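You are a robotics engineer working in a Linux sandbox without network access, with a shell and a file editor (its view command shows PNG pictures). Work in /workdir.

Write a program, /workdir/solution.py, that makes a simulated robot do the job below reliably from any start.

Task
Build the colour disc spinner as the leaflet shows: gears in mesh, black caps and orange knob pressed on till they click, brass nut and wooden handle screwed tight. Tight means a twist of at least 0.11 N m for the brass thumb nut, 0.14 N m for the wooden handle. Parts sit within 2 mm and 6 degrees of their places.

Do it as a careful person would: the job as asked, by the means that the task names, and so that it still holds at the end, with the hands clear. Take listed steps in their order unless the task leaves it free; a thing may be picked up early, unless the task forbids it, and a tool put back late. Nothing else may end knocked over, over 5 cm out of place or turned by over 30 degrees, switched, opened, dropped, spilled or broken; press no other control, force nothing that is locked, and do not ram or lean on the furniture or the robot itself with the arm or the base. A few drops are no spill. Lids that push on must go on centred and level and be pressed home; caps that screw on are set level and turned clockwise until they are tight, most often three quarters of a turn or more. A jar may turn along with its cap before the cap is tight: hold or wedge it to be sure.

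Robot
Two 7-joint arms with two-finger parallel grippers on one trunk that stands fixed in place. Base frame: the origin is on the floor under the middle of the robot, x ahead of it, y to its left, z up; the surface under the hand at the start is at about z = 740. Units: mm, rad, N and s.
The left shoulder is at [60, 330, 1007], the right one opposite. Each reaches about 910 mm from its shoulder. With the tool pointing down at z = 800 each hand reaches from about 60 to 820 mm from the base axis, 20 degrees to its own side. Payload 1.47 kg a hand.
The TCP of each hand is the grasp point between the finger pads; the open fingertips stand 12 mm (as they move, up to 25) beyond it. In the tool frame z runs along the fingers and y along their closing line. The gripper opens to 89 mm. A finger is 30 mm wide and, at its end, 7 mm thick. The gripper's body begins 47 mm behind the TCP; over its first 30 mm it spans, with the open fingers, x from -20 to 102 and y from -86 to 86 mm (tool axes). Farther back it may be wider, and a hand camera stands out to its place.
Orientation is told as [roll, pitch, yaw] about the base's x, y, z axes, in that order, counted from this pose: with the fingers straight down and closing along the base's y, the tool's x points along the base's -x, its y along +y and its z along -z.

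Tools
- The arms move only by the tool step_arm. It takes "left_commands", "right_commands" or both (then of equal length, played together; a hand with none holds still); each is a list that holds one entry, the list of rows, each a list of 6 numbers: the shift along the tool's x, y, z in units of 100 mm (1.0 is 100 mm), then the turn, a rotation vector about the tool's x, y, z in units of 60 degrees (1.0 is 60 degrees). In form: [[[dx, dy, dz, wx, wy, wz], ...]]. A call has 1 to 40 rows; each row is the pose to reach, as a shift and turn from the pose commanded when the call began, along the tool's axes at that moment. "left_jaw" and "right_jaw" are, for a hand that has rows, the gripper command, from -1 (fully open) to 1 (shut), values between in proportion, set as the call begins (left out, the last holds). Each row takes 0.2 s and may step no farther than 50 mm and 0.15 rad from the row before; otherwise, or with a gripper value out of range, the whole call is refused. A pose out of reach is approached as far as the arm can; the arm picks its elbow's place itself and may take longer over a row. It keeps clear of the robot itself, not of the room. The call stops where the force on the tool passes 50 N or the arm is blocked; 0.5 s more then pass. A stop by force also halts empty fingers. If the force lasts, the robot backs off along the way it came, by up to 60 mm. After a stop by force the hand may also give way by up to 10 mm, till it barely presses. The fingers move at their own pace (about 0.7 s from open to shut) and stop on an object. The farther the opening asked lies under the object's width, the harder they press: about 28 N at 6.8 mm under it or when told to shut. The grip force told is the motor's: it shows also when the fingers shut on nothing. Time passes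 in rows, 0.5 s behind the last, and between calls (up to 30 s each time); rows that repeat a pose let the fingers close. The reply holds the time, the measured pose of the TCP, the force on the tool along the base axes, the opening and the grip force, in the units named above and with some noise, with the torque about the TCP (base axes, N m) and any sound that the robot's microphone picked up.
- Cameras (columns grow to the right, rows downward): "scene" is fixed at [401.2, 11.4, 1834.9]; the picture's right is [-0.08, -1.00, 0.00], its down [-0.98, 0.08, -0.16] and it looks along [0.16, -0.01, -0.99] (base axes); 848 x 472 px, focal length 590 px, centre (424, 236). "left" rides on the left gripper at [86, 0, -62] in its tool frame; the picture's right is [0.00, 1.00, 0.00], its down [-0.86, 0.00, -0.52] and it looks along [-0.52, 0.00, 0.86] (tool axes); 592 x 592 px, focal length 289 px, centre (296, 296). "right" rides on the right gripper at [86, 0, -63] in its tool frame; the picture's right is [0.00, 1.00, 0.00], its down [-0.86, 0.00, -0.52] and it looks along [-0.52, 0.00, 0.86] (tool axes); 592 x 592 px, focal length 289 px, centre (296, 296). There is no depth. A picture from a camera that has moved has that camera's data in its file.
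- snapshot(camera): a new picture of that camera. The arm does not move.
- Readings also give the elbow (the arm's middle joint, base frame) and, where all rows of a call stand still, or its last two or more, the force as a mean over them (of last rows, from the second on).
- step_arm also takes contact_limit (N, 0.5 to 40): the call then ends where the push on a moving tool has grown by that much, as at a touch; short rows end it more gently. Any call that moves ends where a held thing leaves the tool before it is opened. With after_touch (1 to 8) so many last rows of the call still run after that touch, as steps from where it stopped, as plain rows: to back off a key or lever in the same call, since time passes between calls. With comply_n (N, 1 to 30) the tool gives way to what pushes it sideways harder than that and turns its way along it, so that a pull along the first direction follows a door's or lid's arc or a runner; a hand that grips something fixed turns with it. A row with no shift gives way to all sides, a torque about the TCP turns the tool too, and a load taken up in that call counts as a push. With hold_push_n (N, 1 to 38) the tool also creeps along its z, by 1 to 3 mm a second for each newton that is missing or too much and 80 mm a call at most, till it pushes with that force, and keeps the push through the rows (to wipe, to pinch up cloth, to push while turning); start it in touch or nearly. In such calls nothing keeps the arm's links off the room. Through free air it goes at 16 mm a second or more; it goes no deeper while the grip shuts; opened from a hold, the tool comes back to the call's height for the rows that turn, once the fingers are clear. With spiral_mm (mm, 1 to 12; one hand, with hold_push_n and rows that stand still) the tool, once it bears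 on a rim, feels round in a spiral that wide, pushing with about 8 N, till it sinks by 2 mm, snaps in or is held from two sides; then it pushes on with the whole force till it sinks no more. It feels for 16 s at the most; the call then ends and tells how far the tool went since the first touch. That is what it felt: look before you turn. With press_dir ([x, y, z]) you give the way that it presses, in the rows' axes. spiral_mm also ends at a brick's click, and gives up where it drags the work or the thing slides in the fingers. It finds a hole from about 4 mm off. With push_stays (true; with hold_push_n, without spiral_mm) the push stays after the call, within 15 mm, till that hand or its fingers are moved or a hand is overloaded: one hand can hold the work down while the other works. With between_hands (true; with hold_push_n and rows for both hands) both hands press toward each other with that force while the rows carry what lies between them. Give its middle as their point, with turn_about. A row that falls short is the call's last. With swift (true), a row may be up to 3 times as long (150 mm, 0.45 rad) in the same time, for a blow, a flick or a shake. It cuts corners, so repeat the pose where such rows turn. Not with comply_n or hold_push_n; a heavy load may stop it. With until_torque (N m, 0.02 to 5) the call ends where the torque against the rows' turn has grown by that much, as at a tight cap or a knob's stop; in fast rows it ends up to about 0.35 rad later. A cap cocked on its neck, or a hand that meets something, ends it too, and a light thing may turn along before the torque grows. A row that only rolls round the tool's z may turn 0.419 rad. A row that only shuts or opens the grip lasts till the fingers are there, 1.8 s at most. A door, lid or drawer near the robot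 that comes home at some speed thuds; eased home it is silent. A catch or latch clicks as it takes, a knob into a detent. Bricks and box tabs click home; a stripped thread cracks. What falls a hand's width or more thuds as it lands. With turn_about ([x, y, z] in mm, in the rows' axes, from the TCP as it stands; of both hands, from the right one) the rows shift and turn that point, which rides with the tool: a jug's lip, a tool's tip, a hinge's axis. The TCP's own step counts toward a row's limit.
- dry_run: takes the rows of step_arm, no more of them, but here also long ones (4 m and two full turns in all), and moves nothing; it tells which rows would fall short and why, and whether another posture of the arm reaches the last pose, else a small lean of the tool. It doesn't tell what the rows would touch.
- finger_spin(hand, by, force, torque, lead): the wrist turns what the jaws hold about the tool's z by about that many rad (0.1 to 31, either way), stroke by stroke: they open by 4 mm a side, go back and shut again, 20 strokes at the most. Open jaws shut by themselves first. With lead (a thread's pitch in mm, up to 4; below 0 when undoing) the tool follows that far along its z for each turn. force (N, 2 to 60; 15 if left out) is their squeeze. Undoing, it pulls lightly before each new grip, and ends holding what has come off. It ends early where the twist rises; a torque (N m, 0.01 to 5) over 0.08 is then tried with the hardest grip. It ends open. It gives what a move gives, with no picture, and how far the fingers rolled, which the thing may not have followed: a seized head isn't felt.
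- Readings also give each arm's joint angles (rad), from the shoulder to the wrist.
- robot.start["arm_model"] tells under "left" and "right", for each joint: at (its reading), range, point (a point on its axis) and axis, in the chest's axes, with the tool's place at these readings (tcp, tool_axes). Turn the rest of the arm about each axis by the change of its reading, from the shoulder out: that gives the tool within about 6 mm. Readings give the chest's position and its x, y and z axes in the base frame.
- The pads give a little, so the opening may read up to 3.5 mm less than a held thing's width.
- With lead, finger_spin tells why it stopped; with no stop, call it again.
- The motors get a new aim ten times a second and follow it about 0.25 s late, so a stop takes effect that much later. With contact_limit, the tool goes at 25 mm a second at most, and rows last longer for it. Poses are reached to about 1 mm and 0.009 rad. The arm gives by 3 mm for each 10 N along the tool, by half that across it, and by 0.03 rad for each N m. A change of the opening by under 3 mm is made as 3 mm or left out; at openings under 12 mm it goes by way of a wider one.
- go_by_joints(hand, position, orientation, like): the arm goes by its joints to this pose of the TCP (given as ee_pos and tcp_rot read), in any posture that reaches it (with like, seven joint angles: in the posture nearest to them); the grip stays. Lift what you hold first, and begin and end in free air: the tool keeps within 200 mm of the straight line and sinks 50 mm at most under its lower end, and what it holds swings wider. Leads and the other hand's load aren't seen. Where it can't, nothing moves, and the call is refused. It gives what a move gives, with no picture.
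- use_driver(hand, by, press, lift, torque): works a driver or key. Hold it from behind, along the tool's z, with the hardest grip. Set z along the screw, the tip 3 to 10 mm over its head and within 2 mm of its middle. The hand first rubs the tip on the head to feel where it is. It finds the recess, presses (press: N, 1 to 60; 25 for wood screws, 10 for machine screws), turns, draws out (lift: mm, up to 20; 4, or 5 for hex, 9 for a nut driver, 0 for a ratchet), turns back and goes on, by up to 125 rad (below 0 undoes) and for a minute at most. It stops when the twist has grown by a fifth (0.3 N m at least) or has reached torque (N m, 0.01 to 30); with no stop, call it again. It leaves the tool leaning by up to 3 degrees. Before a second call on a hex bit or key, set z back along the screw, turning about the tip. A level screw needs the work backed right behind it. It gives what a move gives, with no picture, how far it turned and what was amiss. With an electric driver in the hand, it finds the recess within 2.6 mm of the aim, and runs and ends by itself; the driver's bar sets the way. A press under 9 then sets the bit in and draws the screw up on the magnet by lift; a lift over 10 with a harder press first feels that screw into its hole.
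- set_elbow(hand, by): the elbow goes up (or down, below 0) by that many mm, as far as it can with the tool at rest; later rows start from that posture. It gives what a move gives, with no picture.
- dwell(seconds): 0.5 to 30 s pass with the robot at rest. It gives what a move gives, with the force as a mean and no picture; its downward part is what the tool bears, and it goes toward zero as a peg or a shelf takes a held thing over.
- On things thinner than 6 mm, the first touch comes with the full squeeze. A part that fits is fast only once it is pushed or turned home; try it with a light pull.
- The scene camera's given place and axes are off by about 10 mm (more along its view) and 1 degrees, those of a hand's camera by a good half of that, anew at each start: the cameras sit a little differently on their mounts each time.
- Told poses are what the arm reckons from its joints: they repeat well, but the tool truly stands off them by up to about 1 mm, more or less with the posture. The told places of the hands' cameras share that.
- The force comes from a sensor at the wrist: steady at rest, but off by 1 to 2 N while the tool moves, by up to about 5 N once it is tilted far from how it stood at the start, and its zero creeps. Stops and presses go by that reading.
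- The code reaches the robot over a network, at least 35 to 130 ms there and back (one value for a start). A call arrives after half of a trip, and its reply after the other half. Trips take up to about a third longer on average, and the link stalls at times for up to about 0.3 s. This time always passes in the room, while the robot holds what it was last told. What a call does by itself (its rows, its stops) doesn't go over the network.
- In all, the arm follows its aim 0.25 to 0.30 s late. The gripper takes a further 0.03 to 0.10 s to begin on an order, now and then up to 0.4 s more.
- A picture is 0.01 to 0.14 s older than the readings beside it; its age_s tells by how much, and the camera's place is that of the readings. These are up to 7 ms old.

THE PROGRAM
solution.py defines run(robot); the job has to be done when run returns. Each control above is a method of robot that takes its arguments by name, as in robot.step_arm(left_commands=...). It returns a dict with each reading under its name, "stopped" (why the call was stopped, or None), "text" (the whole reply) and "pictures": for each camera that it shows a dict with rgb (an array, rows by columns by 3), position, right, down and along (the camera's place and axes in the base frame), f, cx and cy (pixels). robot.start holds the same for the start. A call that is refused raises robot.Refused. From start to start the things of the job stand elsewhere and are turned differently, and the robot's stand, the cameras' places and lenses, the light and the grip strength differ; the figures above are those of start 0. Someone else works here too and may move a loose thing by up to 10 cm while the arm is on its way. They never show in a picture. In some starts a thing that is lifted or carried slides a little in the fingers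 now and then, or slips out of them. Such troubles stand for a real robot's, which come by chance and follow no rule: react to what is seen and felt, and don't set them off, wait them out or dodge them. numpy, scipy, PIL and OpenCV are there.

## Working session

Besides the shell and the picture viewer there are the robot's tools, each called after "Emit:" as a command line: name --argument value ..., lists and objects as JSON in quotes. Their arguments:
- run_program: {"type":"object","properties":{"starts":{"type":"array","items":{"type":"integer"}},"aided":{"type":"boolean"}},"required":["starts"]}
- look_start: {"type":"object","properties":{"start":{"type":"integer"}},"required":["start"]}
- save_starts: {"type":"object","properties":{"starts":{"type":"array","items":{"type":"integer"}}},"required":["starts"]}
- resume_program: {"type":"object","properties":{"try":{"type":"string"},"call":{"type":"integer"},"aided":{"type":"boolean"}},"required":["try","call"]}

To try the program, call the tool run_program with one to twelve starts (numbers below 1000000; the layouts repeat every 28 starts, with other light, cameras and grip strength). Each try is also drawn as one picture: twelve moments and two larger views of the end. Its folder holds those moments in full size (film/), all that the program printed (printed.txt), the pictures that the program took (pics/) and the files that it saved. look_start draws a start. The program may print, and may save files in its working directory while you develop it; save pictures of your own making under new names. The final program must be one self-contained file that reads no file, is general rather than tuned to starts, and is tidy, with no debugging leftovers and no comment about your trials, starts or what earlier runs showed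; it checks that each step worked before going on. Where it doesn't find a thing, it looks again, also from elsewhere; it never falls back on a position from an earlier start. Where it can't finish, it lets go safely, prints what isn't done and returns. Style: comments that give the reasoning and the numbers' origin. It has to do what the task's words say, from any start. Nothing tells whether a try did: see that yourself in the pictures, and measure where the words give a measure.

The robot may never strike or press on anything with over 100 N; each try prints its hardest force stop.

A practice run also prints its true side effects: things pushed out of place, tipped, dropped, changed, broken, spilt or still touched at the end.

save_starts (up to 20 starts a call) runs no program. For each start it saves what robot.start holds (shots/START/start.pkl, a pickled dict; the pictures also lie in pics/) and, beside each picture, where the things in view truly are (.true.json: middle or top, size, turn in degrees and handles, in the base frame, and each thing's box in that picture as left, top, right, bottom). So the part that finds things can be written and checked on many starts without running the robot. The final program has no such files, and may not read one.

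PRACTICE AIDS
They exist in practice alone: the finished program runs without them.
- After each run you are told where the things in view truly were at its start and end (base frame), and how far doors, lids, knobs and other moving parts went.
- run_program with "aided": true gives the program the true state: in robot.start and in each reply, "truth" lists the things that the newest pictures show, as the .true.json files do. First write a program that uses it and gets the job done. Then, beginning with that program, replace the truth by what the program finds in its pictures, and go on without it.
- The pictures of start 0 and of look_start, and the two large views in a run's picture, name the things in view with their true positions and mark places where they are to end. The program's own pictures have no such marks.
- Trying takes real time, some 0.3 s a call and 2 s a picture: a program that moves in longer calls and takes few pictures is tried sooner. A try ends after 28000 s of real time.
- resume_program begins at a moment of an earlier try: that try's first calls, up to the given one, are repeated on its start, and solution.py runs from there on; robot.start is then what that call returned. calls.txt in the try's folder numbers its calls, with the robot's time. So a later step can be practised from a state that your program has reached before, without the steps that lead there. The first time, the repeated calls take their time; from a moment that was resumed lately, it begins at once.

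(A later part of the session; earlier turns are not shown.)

Emit:
run_program --starts '[112,114,117,119,120,122,126,131,134]' --aided true

```text
start 112: the program ran to its end; ended at 1347 s after 578 calls; force stops 0; side effects: none; picture: runs/027_start112/film.png
truly, at the start (base frame, mm): spinner base middle [651.0, -47.0, 793.0], turned 40.0 degrees; short white spacer middle [597.0, 342.0, 761.0], turned -60.0 degrees; short white spacer middle [568.0, 200.0, 745.0], turned 140.0 degrees; tall grey spacer middle [520.0, 276.0, 750.0], turned 112.0 degrees; yellow double gear middle [758.0, 203.0, 771.0], turned -66.0 degrees; green pinion middle [649.0, 213.0, 787.0], turned 38.0 degrees; red crank gear middle [705.0, 328.0, 767.0], turned -5.0 degrees; rainbow disc middle [720.0, -298.0, 763.0], turned -90.0 degrees; black axle cap middle [529.0, -362.0, 749.0], turned -76.0 degrees; black axle cap middle [556.0, -410.0, 749.0], turned -89.0 degrees; orange crank knob middle [733.0, -466.0, 748.0], turned 103.0 degrees; brass thumb nut middle [646.0, -437.0, 763.0], turned 16.0 degrees; wooden handle middle [751.0, -393.0, 769.0], turned 60.0 degrees; disc parts board middle [680.0, -338.0, 748.0], turned -90.0 degrees; blue cloth middle [661.0, -559.0, 766.0], its own corners [[783.0, -555.0, 745.0], [675.0, -595.0, 745.0], [540.0, -585.0, 764.0], [673.0, -565.0, 792.0]], 20% lying open; gear parts board middle [695.0, 269.0, 748.0], turned -93.0 degrees
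truly, at the end (base frame, mm): spinner base middle [398.0, -2.0, 793.0], turned 91.0 degrees; short white spacer middle [397.0, 81.0, 767.0], turned -72.0 degrees; yellow double gear middle [398.0, 26.0, 787.0], turned 12.0 degrees; green pinion middle [397.0, 80.0, 803.0], turned 12.0 degrees; red crank gear middle [399.0, -37.0, 793.0], turned -11.0 degrees; rainbow disc middle [398.0, 80.0, 827.0], turned 12.0 degrees; black axle cap middle [399.0, -37.0, 810.0], turned -4.0 degrees; black axle cap middle [398.0, 26.0, 810.0], turned -91.0 degrees; orange crank knob middle [367.0, -31.0, 805.0], turned 39.0 degrees; brass thumb nut middle [397.0, 81.0, 843.0], turned 36.0 degrees; wooden handle middle [399.0, -124.0, 800.0], turned -86.0 degrees; disc parts board middle [680.0, -317.0, 748.0], turned -90.0 degrees; gear parts board middle [695.0, 269.0, 748.0], turned -93.0 degrees; blue cloth middle [661.0, -559.0, 766.0], its own corners [[783.0, -555.0, 745.0], [675.0, -595.0, 745.0], [540.0, -585.0, 764.0], [673.0, -565.0, 792.0]], 20% lying open; orange t-shirt middle [695.0, 505.0, 746.0], its own corners (two of the hem, then the upper outer ends) [[861.0, 629.0, 742.0], [529.0, 629.0, 742.0], [626.0, 526.0, 745.0], [764.0, 521.0, 745.0]], the middle of its top edge [695.0, 605.0, 746.0], 49% lying open
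orange knob on the crank pin: the right hand was stopped on its way: out of reach
rainbow disc on the long axle: it catches 15 mm over its place
The spinner is built.

start 114: the program ran to its end; ended at 1060 s after 446 calls; force stops 0; side effects: none; picture: runs/027_start114/film.png
truly, at the start (base frame, mm): spinner base middle [670.0, -46.0, 793.0], turned 110.0 degrees; short white spacer middle [543.0, 325.0, 745.0], turned 55.0 degrees; short white spacer middle [573.0, 285.0, 761.0], turned 33.0 degrees; tall grey spacer middle [696.0, 185.0, 766.0], turned -117.0 degrees; yellow double gear middle [766.0, 184.0, 771.0], turned 3.0 degrees; green pinion middle [608.0, 155.0, 787.0], turned 45.0 degrees; red crank gear middle [686.0, 344.0, 767.0], turned -93.0 degrees; rainbow disc middle [720.0, -298.0, 763.0], turned -90.0 degrees; black axle cap middle [585.0, -230.0, 763.0], turned -172.0 degrees; black axle cap middle [684.0, -377.0, 763.0], turned -176.0 degrees; orange crank knob middle [777.0, -468.0, 748.0], turned -103.0 degrees; brass thumb nut middle [715.0, -446.0, 763.0], turned -19.0 degrees; wooden handle middle [666.0, -446.0, 769.0], turned 59.0 degrees; gear parts board middle [680.0, 238.0, 748.0], turned -90.0 degrees; blue cloth middle [661.0, -558.0, 766.0], its own corners [[783.0, -555.0, 745.0], [676.0, -595.0, 745.0], [540.0, -585.0, 764.0], [673.0, -565.0, 792.0]], 20% lying open
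truly, at the end (base frame, mm): spinner base middle [400.0, -1.0, 793.0], turned 90.0 degrees; short white spacer middle [400.0, 82.0, 767.0], turned 72.0 degrees; yellow double gear middle [400.0, 27.0, 787.0], turned -130.0 degrees; green pinion middle [400.0, 81.0, 803.0], turned 24.0 degrees; red crank gear middle [400.0, -36.0, 793.0], turned -3.0 degrees; rainbow disc middle [400.0, 81.0, 827.0], turned -156.0 degrees; black axle cap middle [400.0, -36.0, 810.0], turned -120.0 degrees; black axle cap middle [400.0, 27.0, 810.0], turned -173.0 degrees; orange crank knob middle [368.0, -35.0, 805.0], turned -93.0 degrees; brass thumb nut middle [400.0, 81.0, 843.0], turned 38.0 degrees; wooden handle middle [400.0, -123.0, 800.0], turned -41.0 degrees; gear parts board middle [680.0, 238.0, 748.0], turned -90.0 degrees; disc parts board middle [681.0, -317.0, 748.0], turned -90.0 degrees; orange t-shirt middle [695.0, 505.0, 746.0], its own corners (two of the hem, then the upper outer ends) [[861.0, 629.0, 742.0], [528.0, 629.0, 742.0], [626.0, 526.0, 745.0], [763.0, 522.0, 745.0]], the middle of its top edge [695.0, 605.0, 746.0], 49% lying open; blue cloth middle [661.0, -580.0, 765.0], its own corners [[782.0, -576.0, 745.0], [675.0, -617.0, 745.0], [542.0, -614.0, 759.0], [672.0, -587.0, 793.0]], 20% lying open
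The spinner is built.

start 117: the program ran to its end; ended at 1060 s after 418 calls; force stops 0; side effects: none; picture: runs/027_start117/film.png
truly, at the start (base frame, mm): spinner base middle [557.0, -93.0, 793.0], turned -3.0 degrees; short white spacer middle [623.0, 191.0, 761.0], turned -104.0 degrees; short white spacer middle [555.0, 193.0, 761.0], turned -149.0 degrees; tall grey spacer middle [760.0, 106.0, 750.0], turned -89.0 degrees; yellow double gear middle [669.0, 80.0, 769.0], turned 85.0 degrees; green pinion middle [560.0, 289.0, 787.0], turned 79.0 degrees; red crank gear middle [664.0, 283.0, 767.0], turned 76.0 degrees; rainbow disc middle [675.0, -336.0, 763.0], turned -83.0 degrees; black axle cap middle [559.0, -340.0, 763.0], turned 158.0 degrees; black axle cap middle [556.0, -224.0, 747.0], turned -72.0 degrees; orange crank knob middle [667.0, -432.0, 764.0], turned 144.0 degrees; brass thumb nut middle [710.0, -417.0, 763.0], turned -150.0 degrees; wooden handle middle [746.0, -481.0, 769.0], turned 39.0 degrees; gear parts board middle [632.0, 203.0, 748.0], turned -90.0 degrees; blue cloth middle [611.0, -608.0, 766.0], its own corners [[733.0, -605.0, 745.0], [626.0, -645.0, 745.0], [490.0, -635.0, 764.0], [623.0, -615.0, 792.0]], 20% lying open; grey tray middle [635.0, -635.0, 752.0], turned -180.0 degrees
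truly, at the end (base frame, mm): spinner base middle [383.0, 1.0, 793.0], turned 90.0 degrees; short white spacer middle [384.0, 83.0, 767.0], turned -147.0 degrees; yellow double gear middle [384.0, 29.0, 787.0], turned -48.0 degrees; green pinion middle [384.0, 83.0, 803.0], turned 8.0 degrees; red crank gear middle [383.0, -34.0, 793.0], turned -1.0 degrees; rainbow disc middle [384.0, 83.0, 827.0], turned 8.0 degrees; black axle cap middle [384.0, 29.0, 810.0], turned 160.0 degrees; black axle cap middle [383.0, -34.0, 810.0], turned 30.0 degrees; orange crank knob middle [351.0, -34.0, 805.0], turned -3.0 degrees; brass thumb nut middle [384.0, 83.0, 843.0], turned 5.0 degrees; wooden handle middle [382.0, -121.0, 800.0], turned 94.0 degrees; gear parts board middle [632.0, 203.0, 748.0], turned -90.0 degrees; disc parts board middle [640.0, -380.0, 748.0], turned -83.0 degrees; orange t-shirt middle [645.0, 455.0, 746.0], its own corners (two of the hem, then the upper outer ends) [[811.0, 579.0, 742.0], [478.0, 579.0, 742.0], [576.0, 476.0, 745.0], [713.0, 472.0, 745.0]], the middle of its top edge [645.0, 555.0, 746.0], 49% lying open; blue cloth middle [611.0, -608.0, 766.0], its own corners [[733.0, -605.0, 745.0], [626.0, -645.0, 745.0], [490.0, -635.0, 764.0], [623.0, -615.0, 792.0]], 20% lying open
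black cap on the first axle: the right hand was stopped on its way: stopped in row 12 (right hand): the held thing left the tool; the commanded pose is now the measured one
The spinner is built.

start 119: the program ran to its end; ended at 1329 s after 547 calls; force stops 0; side effects: none; picture: runs/027_start119/film.png
truly, at the start (base frame, mm): spinner base middle [618.0, -5.0, 793.0], turned -154.0 degrees; short white spacer middle [655.0, 324.0, 761.0], turned 14.0 degrees; short white spacer middle [822.0, 206.0, 745.0], turned -129.0 degrees; tall grey spacer middle [628.0, 409.0, 766.0], turned 100.0 degrees; yellow double gear middle [697.0, 219.0, 771.0], turned -100.0 degrees; green pinion middle [528.0, 413.0, 755.0], turned 88.0 degrees; red crank gear middle [755.0, 382.0, 767.0], turned 96.0 degrees; rainbow disc middle [764.0, -226.0, 763.0], turned -178.0 degrees; black axle cap middle [695.0, -366.0, 763.0], turned 176.0 degrees; black axle cap middle [596.0, -420.0, 749.0], turned 7.0 degrees; orange crank knob middle [689.0, -425.0, 748.0], turned -86.0 degrees; brass thumb nut middle [592.0, -326.0, 763.0], turned 51.0 degrees; wooden handle middle [779.0, -331.0, 769.0], turned -165.0 degrees; disc parts board middle [680.0, -288.0, 748.0], turned -90.0 degrees; gear parts board middle [685.0, 300.0, 748.0], turned -94.0 degrees
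truly, at the end (base frame, mm): spinner base middle [399.0, 0.0, 793.0], turned 90.0 degrees; short white spacer middle [399.0, 83.0, 767.0], turned 130.0 degrees; yellow double gear middle [398.0, 28.0, 787.0], turned -17.0 degrees; green pinion middle [398.0, 83.0, 803.0], turned 61.0 degrees; red crank gear middle [398.0, -35.0, 793.0], turned -178.0 degrees; rainbow disc middle [398.0, 82.0, 827.0], turned -119.0 degrees; black axle cap middle [399.0, 28.0, 810.0], turned -92.0 degrees; black axle cap middle [399.0, -35.0, 810.0], turned 145.0 degrees; orange crank knob middle [430.0, -34.0, 805.0], turned -103.0 degrees; brass thumb nut middle [399.0, 83.0, 843.0], turned 83.0 degrees; wooden handle middle [399.0, -122.0, 800.0], turned -100.0 degrees; gear parts board middle [663.0, 302.0, 748.0], turned -94.0 degrees; disc parts board middle [682.0, -267.0, 748.0], turned -91.0 degrees; blue cloth middle [661.0, -508.0, 766.0], its own corners [[783.0, -505.0, 745.0], [676.0, -545.0, 745.0], [540.0, -535.0, 764.0], [673.0, -515.0, 792.0]], 20% lying open; grey tray middle [685.0, -535.0, 752.0], turned -180.0 degrees; orange t-shirt middle [695.0, 555.0, 746.0], its own corners (two of the hem, then the upper outer ends) [[861.0, 679.0, 742.0], [528.0, 679.0, 742.0], [626.0, 576.0, 745.0], [763.0, 572.0, 745.0]], the middle of its top edge [695.0, 655.0, 746.0], 49% lying open
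short white spacer on the middle axle: it isn't at [230. 142. 750.]
The spinner is built.

start 120: the program ran to its end; ended at 1206 s after 466 calls; force stops 0; side effects: none; picture: runs/027_start120/film.png
truly, at the start (base frame, mm): spinner base middle [568.0, -42.0, 793.0], turned -87.0 degrees; short white spacer middle [565.0, 323.0, 761.0], turned -90.0 degrees; short white spacer middle [506.0, 272.0, 750.0], turned -86.0 degrees; tall grey spacer middle [770.0, 245.0, 750.0], turned -86.0 degrees; yellow double gear middle [705.0, 151.0, 771.0], turned -118.0 degrees; green pinion middle [459.0, 339.0, 756.0], turned 91.0 degrees; red crank gear middle [653.0, 300.0, 767.0], turned -30.0 degrees; rainbow disc middle [693.0, -292.0, 763.0], turned 3.0 degrees; black axle cap middle [569.0, -423.0, 763.0], turned -135.0 degrees; black axle cap middle [493.0, -330.0, 747.0], turned -170.0 degrees; orange crank knob middle [722.0, -426.0, 764.0], turned 47.0 degrees; brass thumb nut middle [493.0, -269.0, 747.0], turned 71.0 degrees; wooden handle middle [470.0, -453.0, 753.0], turned -130.0 degrees; gear parts board middle [630.0, 238.0, 748.0], turned -90.0 degrees; disc parts board middle [633.0, -340.0, 748.0], turned -95.0 degrees; orange t-shirt middle [645.0, 505.0, 746.0], its own corners (two of the hem, then the upper outer ends) [[811.0, 629.0, 742.0], [478.0, 629.0, 742.0], [576.0, 526.0, 745.0], [713.0, 522.0, 745.0]], the middle of its top edge [645.0, 605.0, 746.0], 49% lying open
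truly, at the end (base frame, mm): spinner base middle [384.0, 0.0, 793.0], turned 90.0 degrees; short white spacer middle [385.0, 83.0, 767.0], turned -104.0 degrees; yellow double gear middle [384.0, 29.0, 787.0], turned -113.0 degrees; green pinion middle [384.0, 83.0, 803.0], turned -102.0 degrees; red crank gear middle [384.0, -35.0, 793.0], turned -11.0 degrees; rainbow disc middle [385.0, 83.0, 827.0], turned 78.0 degrees; black axle cap middle [384.0, 29.0, 810.0], turned -42.0 degrees; black axle cap middle [384.0, -35.0, 810.0], turned -103.0 degrees; orange crank knob middle [353.0, -29.0, 805.0], turned -31.0 degrees; brass thumb nut middle [384.0, 83.0, 843.0], turned -171.0 degrees; wooden handle middle [383.0, -122.0, 800.0], turned 167.0 degrees; gear parts board middle [630.0, 238.0, 748.0], turned -90.0 degrees; disc parts board middle [633.0, -340.0, 748.0], turned -95.0 degrees; orange t-shirt middle [645.0, 505.0, 746.0], its own corners (two of the hem, then the upper outer ends) [[811.0, 629.0, 742.0], [478.0, 629.0, 742.0], [576.0, 526.0, 745.0], [713.0, 522.0, 745.0]], the middle of its top edge [645.0, 605.0, 746.0], 49% lying open; blue cloth middle [611.0, -558.0, 766.0], its own corners [[733.0, -555.0, 745.0], [626.0, -595.0, 745.0], [490.0, -585.0, 764.0], [623.0, -565.0, 792.0]], 20% lying open; grey tray middle [635.0, -585.0, 752.0], turned -180.0 degrees
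The spinner is built.

start 122: the program ran to its end; ended at 1161 s after 457 calls; force stops 0; side effects: none; picture: runs/027_start122/film.png
truly, at the start (base frame, mm): spinner base middle [638.0, 96.0, 793.0], turned 168.0 degrees; short white spacer middle [586.0, 541.0, 745.0], turned -30.0 degrees; short white spacer middle [613.0, 379.0, 761.0], turned -94.0 degrees; tall grey spacer middle [646.0, 539.0, 750.0], turned -39.0 degrees; yellow double gear middle [758.0, 301.0, 771.0], turned 16.0 degrees; green pinion middle [614.0, 451.0, 787.0], turned -173.0 degrees; red crank gear middle [588.0, 300.0, 767.0], turned -180.0 degrees; rainbow disc middle [717.0, -132.0, 763.0], turned -94.0 degrees; black axle cap middle [589.0, -67.0, 763.0], turned 97.0 degrees; black axle cap middle [577.0, -132.0, 763.0], turned -124.0 degrees; orange crank knob middle [639.0, -293.0, 756.0], turned 177.0 degrees; brass thumb nut middle [758.0, -268.0, 763.0], turned -44.0 degrees; wooden handle middle [624.0, -149.0, 769.0], turned -157.0 degrees; disc parts board middle [674.0, -169.0, 748.0], turned -94.0 degrees; blue cloth middle [661.0, -409.0, 766.0], its own corners [[783.0, -405.0, 745.0], [675.0, -445.0, 745.0], [540.0, -435.0, 764.0], [673.0, -415.0, 792.0]], 20% lying open
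truly, at the end (base frame, mm): spinner base middle [400.0, -1.0, 793.0], turned 90.0 degrees; short white spacer middle [399.0, 82.0, 767.0], turned -159.0 degrees; yellow double gear middle [400.0, 28.0, 787.0], turned -22.0 degrees; green pinion middle [399.0, 82.0, 803.0], turned 165.0 degrees; red crank gear middle [400.0, -36.0, 793.0], turned -176.0 degrees; rainbow disc middle [399.0, 82.0, 827.0], turned 166.0 degrees; black axle cap middle [400.0, 28.0, 810.0], turned -158.0 degrees; black axle cap middle [400.0, -36.0, 810.0], turned -73.0 degrees; orange crank knob middle [432.0, -33.0, 805.0], turned -89.0 degrees; brass thumb nut middle [400.0, 82.0, 843.0], turned -4.0 degrees; wooden handle middle [400.0, -123.0, 800.0], turned -37.0 degrees; blue cloth middle [661.0, -409.0, 766.0], its own corners [[783.0, -405.0, 745.0], [675.0, -445.0, 745.0], [540.0, -435.0, 764.0], [673.0, -415.0, 792.0]], 20% lying open; disc parts board middle [674.0, -169.0, 748.0], turned -94.0 degrees; gear parts board middle [678.0, 382.0, 748.0], turned -93.0 degrees; grey tray middle [685.0, -435.0, 752.0], turned 180.0 degrees
rainbow disc on the long axle: the right hand was stopped on its way: stopped in row 16 (right hand): the held thing left the tool; the commanded pose is now the measured one
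rainbow disc on the long axle: the left hand was stopped on its way: stopped in row 9 (left hand): the held thing left the tool; the commanded pose is now the measured one
The spinner is built.

start 126: the program ran to its end; ended at 974 s after 383 calls; force stops 0; side effects: none; picture: runs/027_start126/film.png
truly, at the start (base frame, mm): spinner base middle [611.0, 148.0, 793.0], turned -167.0 degrees; short white spacer middle [480.0, 457.0, 745.0], turned 110.0 degrees; short white spacer middle [668.0, 469.0, 761.0], turned 22.0 degrees; tall grey spacer middle [733.0, 428.0, 766.0], turned 115.0 degrees; yellow double gear middle [721.0, 342.0, 771.0], turned -161.0 degrees; green pinion middle [636.0, 291.0, 787.0], turned -171.0 degrees; red crank gear middle [591.0, 494.0, 767.0], turned -179.0 degrees; rainbow disc middle [673.0, -146.0, 763.0], turned -87.0 degrees; black axle cap middle [628.0, -245.0, 763.0], turned -107.0 degrees; black axle cap middle [685.0, -234.0, 763.0], turned 169.0 degrees; orange crank knob middle [656.0, -294.0, 764.0], turned 104.0 degrees; brass thumb nut middle [522.0, -81.0, 763.0], turned -73.0 degrees; wooden handle middle [701.0, -293.0, 769.0], turned -172.0 degrees; disc parts board middle [635.0, -188.0, 748.0], turned -87.0 degrees; gear parts board middle [630.0, 388.0, 748.0], turned -90.0 degrees; blue cloth middle [611.0, -408.0, 766.0], its own corners [[733.0, -405.0, 745.0], [625.0, -445.0, 745.0], [490.0, -435.0, 764.0], [623.0, -415.0, 792.0]], 20% lying open
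truly, at the end (base frame, mm): spinner base middle [384.0, -1.0, 793.0], turned 90.0 degrees; short white spacer middle [384.0, 82.0, 767.0], turned -34.0 degrees; yellow double gear middle [383.0, 28.0, 787.0], turned -167.0 degrees; green pinion middle [384.0, 82.0, 803.0], turned 150.0 degrees; red crank gear middle [383.0, -36.0, 793.0], turned -178.0 degrees; rainbow disc middle [383.0, 82.0, 827.0], turned -120.0 degrees; black axle cap middle [384.0, -36.0, 810.0], turned -37.0 degrees; black axle cap middle [384.0, 28.0, 810.0], turned -97.0 degrees; orange crank knob middle [415.0, -34.0, 805.0], turned -154.0 degrees; brass thumb nut middle [383.0, 82.0, 843.0], turned 152.0 degrees; wooden handle middle [384.0, -123.0, 800.0], turned -160.0 degrees; blue cloth middle [611.0, -408.0, 766.0], its own corners [[733.0, -405.0, 745.0], [625.0, -445.0, 745.0], [490.0, -435.0, 764.0], [623.0, -415.0, 792.0]], 20% lying open; disc parts board middle [635.0, -188.0, 748.0], turned -87.0 degrees; gear parts board middle [630.0, 388.0, 748.0], turned -90.0 degrees; grey tray middle [635.0, -435.0, 752.0], turned -180.0 degrees
short white spacer on the middle axle: it isn't at [480. 457. 745.]
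The spinner is built.

start 131: the program ran to its end; ended at 1403 s after 588 calls; force stops 0; side effects: none; picture: runs/027_start131/film.png
truly, at the start (base frame, mm): spinner base middle [569.0, 12.0, 793.0], turned 173.0 degrees; short white spacer middle [556.0, 369.0, 750.0], turned 2.0 degrees; short white spacer middle [513.0, 300.0, 750.0], turned -81.0 degrees; tall grey spacer middle [593.0, 309.0, 766.0], turned 46.0 degrees; yellow double gear middle [680.0, 178.0, 771.0], turned -90.0 degrees; green pinion middle [527.0, 146.0, 787.0], turned 51.0 degrees; red crank gear middle [675.0, 293.0, 767.0], turned -90.0 degrees; rainbow disc middle [691.0, -334.0, 763.0], turned 101.0 degrees; black axle cap middle [596.0, -346.0, 763.0], turned -6.0 degrees; black axle cap middle [638.0, -205.0, 747.0], turned -8.0 degrees; orange crank knob middle [560.0, -288.0, 764.0], turned 176.0 degrees; brass thumb nut middle [635.0, -447.0, 763.0], turned 50.0 degrees; wooden handle middle [553.0, -449.0, 769.0], turned -80.0 degrees; gear parts board middle [630.0, 238.0, 748.0], turned -90.0 degrees; disc parts board middle [637.0, -344.0, 748.0], turned -93.0 degrees
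truly, at the end (base frame, mm): spinner base middle [383.0, 1.0, 793.0], turned 90.0 degrees; short white spacer middle [383.0, 83.0, 767.0], turned 85.0 degrees; yellow double gear middle [383.0, 29.0, 787.0], turned 167.0 degrees; green pinion middle [382.0, 84.0, 803.0], turned 120.0 degrees; red crank gear middle [384.0, -34.0, 793.0], turned -1.0 degrees; rainbow disc middle [382.0, 84.0, 827.0], turned -150.0 degrees; black axle cap middle [383.0, -34.0, 810.0], turned -121.0 degrees; black axle cap middle [383.0, 29.0, 810.0], turned 101.0 degrees; orange crank knob middle [352.0, -33.0, 805.0], turned -6.0 degrees; brass thumb nut middle [383.0, 83.0, 843.0], turned -179.0 degrees; wooden handle middle [384.0, -121.0, 800.0], turned -85.0 degrees; disc parts board middle [637.0, -344.0, 748.0], turned -93.0 degrees; gear parts board middle [651.0, 238.0, 748.0], turned -90.0 degrees; orange t-shirt middle [645.0, 505.0, 746.0], its own corners (two of the hem, then the upper outer ends) [[811.0, 629.0, 742.0], [478.0, 629.0, 742.0], [576.0, 526.0, 745.0], [713.0, 522.0, 745.0]], the middle of its top edge [645.0, 605.0, 746.0], 49% lying open; blue cloth middle [611.0, -558.0, 766.0], its own corners [[733.0, -555.0, 745.0], [626.0, -595.0, 745.0], [490.0, -585.0, 764.0], [623.0, -565.0, 792.0]], 20% lying open; grey tray middle [635.0, -585.0, 752.0], turned -180.0 degrees
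short white spacer on the middle axle: the left hand was stopped on its way: stopped in row 6 (left hand): the held thing left the tool; the commanded pose is now the measured one
short white spacer on the middle axle: it isn't at [374. 354. 745.]
yellow double gear on the middle axle: the left hand was stopped on its way: stopped in row 8 (left hand): the held thing left the tool; the commanded pose is now the measured one
black cap on the first axle: it has slid by 4 mm in the fingers
The spinner is built.

start 134: the program ran to its end; ended at 1245 s after 512 calls; force stops 0; side effects: none; picture: runs/027_start134/film.png
truly, at the start (base frame, mm): spinner base middle [545.0, -72.0, 793.0], turned -156.0 degrees; short white spacer middle [522.0, 259.0, 761.0], turned 112.0 degrees; short white spacer middle [749.0, 179.0, 750.0], turned -78.0 degrees; tall grey spacer middle [540.0, 219.0, 766.0], turned -27.0 degrees; yellow double gear middle [680.0, 144.0, 771.0], turned -87.0 degrees; green pinion middle [571.0, 124.0, 787.0], turned -87.0 degrees; red crank gear middle [741.0, 272.0, 765.0], turned -89.0 degrees; rainbow disc middle [687.0, -317.0, 763.0], turned -97.0 degrees; black axle cap middle [731.0, -431.0, 763.0], turned -55.0 degrees; black axle cap middle [637.0, -457.0, 763.0], turned 128.0 degrees; orange crank knob middle [540.0, -316.0, 764.0], turned -139.0 degrees; brass thumb nut middle [530.0, -372.0, 763.0], turned -174.0 degrees; wooden handle middle [573.0, -438.0, 769.0], turned 154.0 degrees; disc parts board middle [642.0, -351.0, 748.0], turned -97.0 degrees; blue cloth middle [611.0, -608.0, 766.0], its own corners [[733.0, -605.0, 745.0], [626.0, -645.0, 745.0], [490.0, -635.0, 764.0], [623.0, -615.0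, 792.0]], 20% lying open; orange t-shirt middle [645.0, 455.0, 746.0], its own corners (two of the hem, then the upper outer ends) [[811.0, 579.0, 742.0], [478.0, 579.0, 742.0], [576.0, 476.0, 745.0], [713.0, 472.0, 745.0]], the middle of its top edge [645.0, 555.0, 746.0], 49% lying open
truly, at the end (base frame, mm): spinner base middle [385.0, 0.0, 793.0], turned 90.0 degrees; short white spacer middle [385.0, 82.0, 767.0], turned -77.0 degrees; yellow double gear middle [385.0, 28.0, 787.0], turned -92.0 degrees; green pinion middle [385.0, 82.0, 803.0], turned -119.0 degrees; red crank gear middle [385.0, -35.0, 793.0], turned -173.0 degrees; rainbow disc middle [386.0, 83.0, 827.0], turned -119.0 degrees; black axle cap middle [385.0, 28.0, 810.0], turned 53.0 degrees; black axle cap middle [385.0, -35.0, 810.0], turned -150.0 degrees; orange crank knob middle [416.0, -31.0, 805.0], turned -153.0 degrees; brass thumb nut middle [385.0, 82.0, 843.0], turned -71.0 degrees; wooden handle middle [385.0, -122.0, 800.0], turned -90.0 degrees; gear parts board middle [627.0, 202.0, 748.0], turned -87.0 degrees; disc parts board middle [642.0, -351.0, 748.0], turned -97.0 degrees; orange t-shirt middle [645.0, 455.0, 746.0], its own corners (two of the hem, then the upper outer ends) [[811.0, 579.0, 742.0], [478.0, 579.0, 742.0], [576.0, 476.0, 745.0], [713.0, 472.0, 745.0]], the middle of its top edge [645.0, 555.0, 746.0], 49% lying open; blue cloth middle [611.0, -608.0, 766.0], its own corners [[733.0, -605.0, 745.0], [626.0, -645.0, 745.0], [490.0, -635.0, 764.0], [623.0, -615.0, 792.0]], 20% lying open
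tall grey spacer on the first axle: it isn't at [538. 220. 766.]
red crank gear on the first axle: the left hand was stopped on its way: stopped in row 6 (left hand): the held thing left the tool; the commanded pose is now the measured one
rainbow disc on the long axle: it catches 14 mm over its place
rainbow disc on the long axle: it catches 14 mm over its place
rainbow disc on the long axle: it catches 15 mm over its place
The spinner is built.
```

```bash
cd /workdir; for k in 134 112; do W=230 dev/lg 027_start$k | awk '/=========== rainbow/{f=1} /=========== brass/{f=0} f' | grep -v "^        " ; done; for k in 134 112; do W=230 dev/lg 027_start$k | grep "refit_mounted green"; done
```

```text
[ 855.9 #402] attempt =========== rainbow disc on the long axle
[ 855.9 #402] inspect rainbow disc [ 684.98 -316.64  762.27] tilt 0 az 51 yaw 82.8 s=0.75
[ 865.0 #406]   -> inspect rainbow disc [ 686.11 -316.64  762.9 ] tilt 0 az 110 yaw 82.7 s=0.79| true d=[-0.89  0.36 -0.1 ] tilt 0 yaw -97.0 foot 756.0 cpu 0.5
[ 865.0 #406] take right [ 686.09 -316.59  785.56] off-vertical 0 grip [ 0.    0.   29.66] slant [ 0.  0. -1.] lean None cost 2.9 gap 46
[ 877.7 #412] aim_at yaw 264 grip [-0.02  0.   29.79] [-0.  0.] -157.7 pin [384.51  81.04 845.45]
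[ 883.2 #414]   -> refit_mounted green pinion d=[ 0.03 -0.54  0.  ] yaw 21.6->84.5 s=0.34 | true d=[-1.3   0.78 -0.44] tilt 0 yaw -123.0 foot 772.0 cpu 0.1
[ 883.2 #414]   -> aim_at grip [ 0.21 -0.05 30.06] [0.11 0.29] -161.1 pin [384.7   82.78 845.56] base yaw 89.82| true d=[-0.62 -0.47  0.54] tilt 0 yaw 26.0 foot 858.0 cpu 0.4
[ 887.3 #416] slide_on to 819.5
[ 907.4 #425]   !! slide_on it catches 14 mm over its place
[ 908.4 #426] aim_at yaw 168 grip [ 0.21 -0.05 30.06] [0.11 0.29] -161.1 pin [384.7   82.78 845.56]
[ 912.5 #428]   -> refit_mounted green pinion d=[ 0.01 -0.1  -0.  ] yaw 84.6->84.6 s=0.34 | true d=[-0.86  1.06 -0.48] tilt 0 yaw -120.0 foot 772.0 cpu 0.1
[ 912.5 #428]   -> aim_at grip [ 0.17 -0.14 30.04] [0.21 0.34] -162.7 pin [384.07  83.74 845.52] base yaw 89.95| true d=[-0.49 -0.01 -0.54] tilt 2 yaw -4.0 foot 858.0 cpu 0.4
[ 915.0 #430] slide_on to 819.5
[ 935.0 #439]   !! slide_on it catches 14 mm over its place
[ 936.0 #440] stage {}
[ 948.5 #444] inspect rainbow disc [ 370.19 -259.37  750.27] tilt 0 az -12 yaw -97.3 s=0.79
[ 955.5 #448]   -> inspect rainbow disc [ 369.73 -259.23  747.25] tilt 1 az -114 yaw -5.4 s=0.72| true d=[-0.27 -0.23  0.25] tilt 0 yaw 84.0 foot 740.0 cpu 0.3
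[ 955.5 #448] take right [ 369.64 -259.42  769.91] off-vertical 1 grip [ 0.    0.   29.66] slant [ 0.  0. -1.] lean None cost 2.9 gap 46
[ 966.5 #454] aim_at yaw 108 grip [-0.72  0.   29.55] [-0.  0.] 65.4 pin [384.07  83.74 845.52]
[ 974.0 #456]   -> refit_mounted green pinion d=[ 0.06 -0.03 -0.  ] yaw 84.0->85.0 s=0.29 | true d=[1.62 1.75 0.36] tilt 0 yaw -116.0 foot 772.0 cpu 0.1
[ 974.0 #456]   -> aim_at grip [-0.92  0.13 29.33] [ 0.03 -0.24] 64.5 pin [386.53  84.57 846.35] base yaw 89.35| true d=[-0.16 -0.17  0.87] tilt 1 yaw -5.0 foot 858.0 cpu 0.4
[ 976.6 #458] slide_on to 819.5
[ 996.7 #467]   !! slide_on it catches 15 mm over its place
[ 997.7 #468] aim_at yaw 0 grip [-0.92  0.13 29.33] [ 0.03 -0.24] 64.5 pin [386.53  84.57 846.35]
[1005.6 #471]   -> refit_mounted green pinion d=[-0.19 -0.   -0.  ] yaw 85.3->67.1 s=0.58 | true d=[ 0.39 -0.26 -0.05] tilt 0 yaw -114.0 foot 772.0 cpu 0.1
[1005.6 #471]   -> aim_at grip [-0.88  0.   29.41] [ 0.27 -0.01] 65.4 pin [386.25  82.57 845.94] base yaw 89.62| true d=[-0.53  0.15  0.19] tilt 0 yaw 174.0 foot 860.0 cpu 0.4
[1010.2 #473] slide_on to 819.5
[1017.0 #476]   -> slide_on underside [386.    82.55 820.48] above 1.0 cpu 0.0
[1019.0 #478] confirm fast True
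[1036.6 #484]   -> refit_mounted rainbow disc d=[ 0.18 -0.26  0.07] yaw 156.9->152.5 s=0.75 | true d=[ 0.52  0.92 -0.7 ] tilt 0 yaw -119.0 foot 820.0 cpu 0.2
[1072.2 #512] attempt =========== rainbow disc on the long axle
[1072.2 #512] inspect rainbow disc [ 718.57 -277.21  762.73] tilt 0 az 52 yaw 0.9 s=0.80
[1083.3 #516]   -> inspect rainbow disc [ 719.6  -277.02  763.5 ] tilt 0 az 75 yaw 0.2 s=0.80| true d=[-0.4  -0.02  0.5 ] tilt 0 yaw -90.0 foot 756.0 cpu 0.7
[1083.3 #516] take right [ 719.61 -276.96  786.16] off-vertical 0 grip [ 0.    0.   29.66] slant [ 0.  0. -1.] lean None cost 2.9 gap 46
[1093.5 #522] aim_at yaw 156 grip [-0.33  0.   29.4 ] [-0.  0.] -105.2 pin [399.58  80.82 845.83]
[1103.7 #525]   -> refit_mounted green pinion d=[-0.   -0.03  0.  ] yaw 24.1->85.0 s=0.28 | true d=[ 2.74 -0.71  0.15] tilt 0 yaw 10.0 foot 772.0 cpu 0.1
[1103.7 #525]   -> aim_at grip [-0.2   0.01 29.56] [ 0.22 -0.06] -102.9 pin [401.74  80.29 846.15] base yaw 87.74| true d=[-0.05 -0.02  0.74] tilt 0 yaw 26.0 foot 859.0 cpu 0.5
[1106.8 #527] slide_on to 819.5
[1126.8 #536]   !! slide_on it catches 15 mm over its place
[1127.7 #537] aim_at yaw 216 grip [-0.2   0.01 29.56] [ 0.22 -0.06] -102.9 pin [401.74  80.29 846.15]
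[1131.8 #539]   -> refit_mounted green pinion d=[-0.02  0.12 -0.  ] yaw 87.3->101.4 s=0.64 | true d=[-0.45 -1.36 -0.2 ] tilt 0 yaw 11.0 foot 772.0 cpu 0.1
[1131.8 #539]   -> aim_at grip [-0.12  0.02 29.67] [ 0.41 -0.05] -105.1 pin [398.55  79.66 845.8 ] base yaw 90.10| true d=[-0.04 -0.38 -0.47] tilt 0 yaw 87.0 foot 859.0 cpu 0.4
[1136.6 #541] slide_on to 819.5
[1140.0 #542]   -> slide_on underside [399.46  80.27 820.03] above 0.5 cpu 0.0
[1142.0 #544] confirm fast True
[1143.0 #546]   -> refit_mounted rainbow disc d=[ 0.14 -0.11  0.52] yaw 101.0->102.6 s=0.88 | true d=[-0.55  0.3  -0.38] tilt 0 yaw 11.0 foot 820.0 cpu 0.2
[ 575.7 #253]   -> refit_mounted green pinion d=[-0.07 -0.05  0.8 ] yaw -39.1->21.6 s=0.56 | true d=[-0.43  1.03 -0.43] tilt 0 yaw -128.0 foot 772.0 cpu 0.1
[ 883.2 #414]   -> refit_mounted green pinion d=[ 0.03 -0.54  0.  ] yaw 21.6->84.5 s=0.34 | true d=[-1.3   0.78 -0.44] tilt 0 yaw -123.0 foot 772.0 cpu 0.1
[ 912.5 #428]   -> refit_mounted green pinion d=[ 0.01 -0.1  -0.  ] yaw 84.6->84.6 s=0.34 | true d=[-0.86  1.06 -0.48] tilt 0 yaw -120.0 foot 772.0 cpu 0.1
[ 974.0 #456]   -> refit_mounted green pinion d=[ 0.06 -0.03 -0.  ] yaw 84.0->85.0 s=0.29 | true d=[1.62 1.75 0.36] tilt 0 yaw -116.0 foot 772.0 cpu 0.1
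[1005.6 #471]   -> refit_mounted green pinion d=[-0.19 -0.   -0.  ] yaw 85.3->67.1 s=0.58 | true d=[ 0.39 -0.26 -0.05] tilt 0 yaw -114.0 foot 772.0 cpu 0.1
[ 535.8 #237]   -> refit_mounted green pinion d=[-0.08  0.02  1.72] yaw 25.6->25.8 s=0.53 | true d=[-0.31  0.18 -0.42] tilt 0 yaw 26.0 foot 772.0 cpu 0.1
[ 540.5 #239]   -> refit_mounted green pinion d=[-0.16  0.02 -0.1 ] yaw 25.7->26.1 s=0.53 | true d=[-0.29 -1.34 -0.01] tilt 0 yaw 26.0 foot 772.0 cpu 0.1
[1103.7 #525]   -> refit_mounted green pinion d=[-0.   -0.03  0.  ] yaw 24.1->85.0 s=0.28 | true d=[ 2.74 -0.71  0.15] tilt 0 yaw 10.0 foot 772.0 cpu 0.1
[1131.8 #539]   -> refit_mounted green pinion d=[-0.02  0.12 -0.  ] yaw 87.3->101.4 s=0.64 | true d=[-0.45 -1.36 -0.2 ] tilt 0 yaw 11.0 foot 772.0 cpu 0.1
```

```bash
cd /workdir; grep -B8 -A6 "!! .*out of reach" runs/027_start112/log.txt | cut -c1-260
```

```text
[ 902.2 #422]       step r 17  [ 384.6 -307.2  806.6] [   0.2    0.1 -170.2] gap 88.8 F [0.1 0.  0.3] q [-0.  -0.2  0.1  2.8  0.   0.5 -0.1] E [-326. 1305.]  
[ 902.2 #423]       view 102 inspect
[ 908.1 #424]       step r 26  [ 347.9 -320.8  801.4] [ -4.1 -12.9  42.2] gap 88.8 F [ 0.  -0.2  0. ] q [-0.2 -0.4  0.3  3.   0.7  0.3  1.9] E [-300. 1297.]  
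[ 909.5 #425]       step r 4  [ 344.  -322.1  801.7] [ -0.2 -15.   25. ] gap 88.8 F [-0.3 -0.3  0.1] q [-0.2 -0.4  0.4  3.   0.8  0.3  2.1] E [-297. 1295.]  
[ 909.5 #426]       view 103 inspect
[ 909.5 #426]   -> inspect orange knob [ 370.23 -309.27  748.48] tilt 90 az -170 yaw -79.8 s=0.65| true d=[ 0.23 -0.27  0.48] tilt 90 yaw -80.0 foot 737.0 cpu 0.4
[ 909.5 #426] take right [ 356.9  -311.65  769.29] off-vertical 50 grip [ 2.41  0.   35.23] slant [-0.64  0.   -0.77] lean 35 cost 14.3 gap 30
[ 914.8 #427]       step r 26  [ 350.2 -316.8  807.4] [-30.9  -0.8 102.4] gap 29.6 F [-0.2 -0.7 -0.5] q [-0.9 -0.2  0.4  3.2 -1.1 -0.5  2. ] E [-302. 1303.]  ["right hand out of reach, approached as far as the arm can: row 15 (row 15: the arm would meet the ro
[ 914.8 #427]   !! take the right hand was stopped on its way: out of reach
[ 916.6 #428]       step r 6  [ 350.4 -318.   889.2] [-30.9  -0.7 102.3] gap 29.6 F [-0.4 -0.2 -0.9] q [-1.  -0.6  0.5  2.9 -2.  -0.7  3.1] E [-214. 1278.]  
[ 916.6 #428] survey 
[ 921.4 #429]       step r 21  [ 399.6 -449.7  999.6] [  -0.1   -0.1 -149.9] gap 29.6 F [0.1 0.  0.2] q [-2.4 -0.4  1.8  1.8 -2.8 -1.3  1.9] E [-289. 1277.]  
[ 925.6 #430]       go_b r  {'position': [399.6, -449.7, 999.6], 'like': [-0.3388766795487394, 0.08299999999999996, 0.0, 1.817, 0.0, 1.2415926535897932, -0.8644683331381158], 'orientation': [-0.002, -0.001, -2.616]} [ 399.9 -449.4 1000.1] [  -0.2   -0.1 -150. 
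[ 927.8 #431]       step l 8  [535.2 565.6 905.7] [  -0.1   22.1 -179.8] gap 88.8 F [-0.4  1.5  0. ] q [-0.4  0.1 -0.1  2.2  0.4  0.5 -0.8] E [ 364. 1294.]  
[ 927.8 #432]       view 104 survey
```

```bash
cd /workdir; ls; wc -l src/*.py; ls runs | tail -8
```

```text
__pycache__
dev
pics
runs
shots
solution.py
src
start0
tmp
   127 src/10_geometry.py
   274 src/20_camera.py
   186 src/30_shapes.py
   119 src/35_kit.py
   324 src/40_find.py
   181 src/50_hand.py
    80 src/55_room.py
   158 src/60_grasp.py
   204 src/70_bench.py
   613 src/80_job.py
  2266 total
027_start114
027_start117
027_start119
027_start120
027_start122
027_start126
027_start131
027_start134
```

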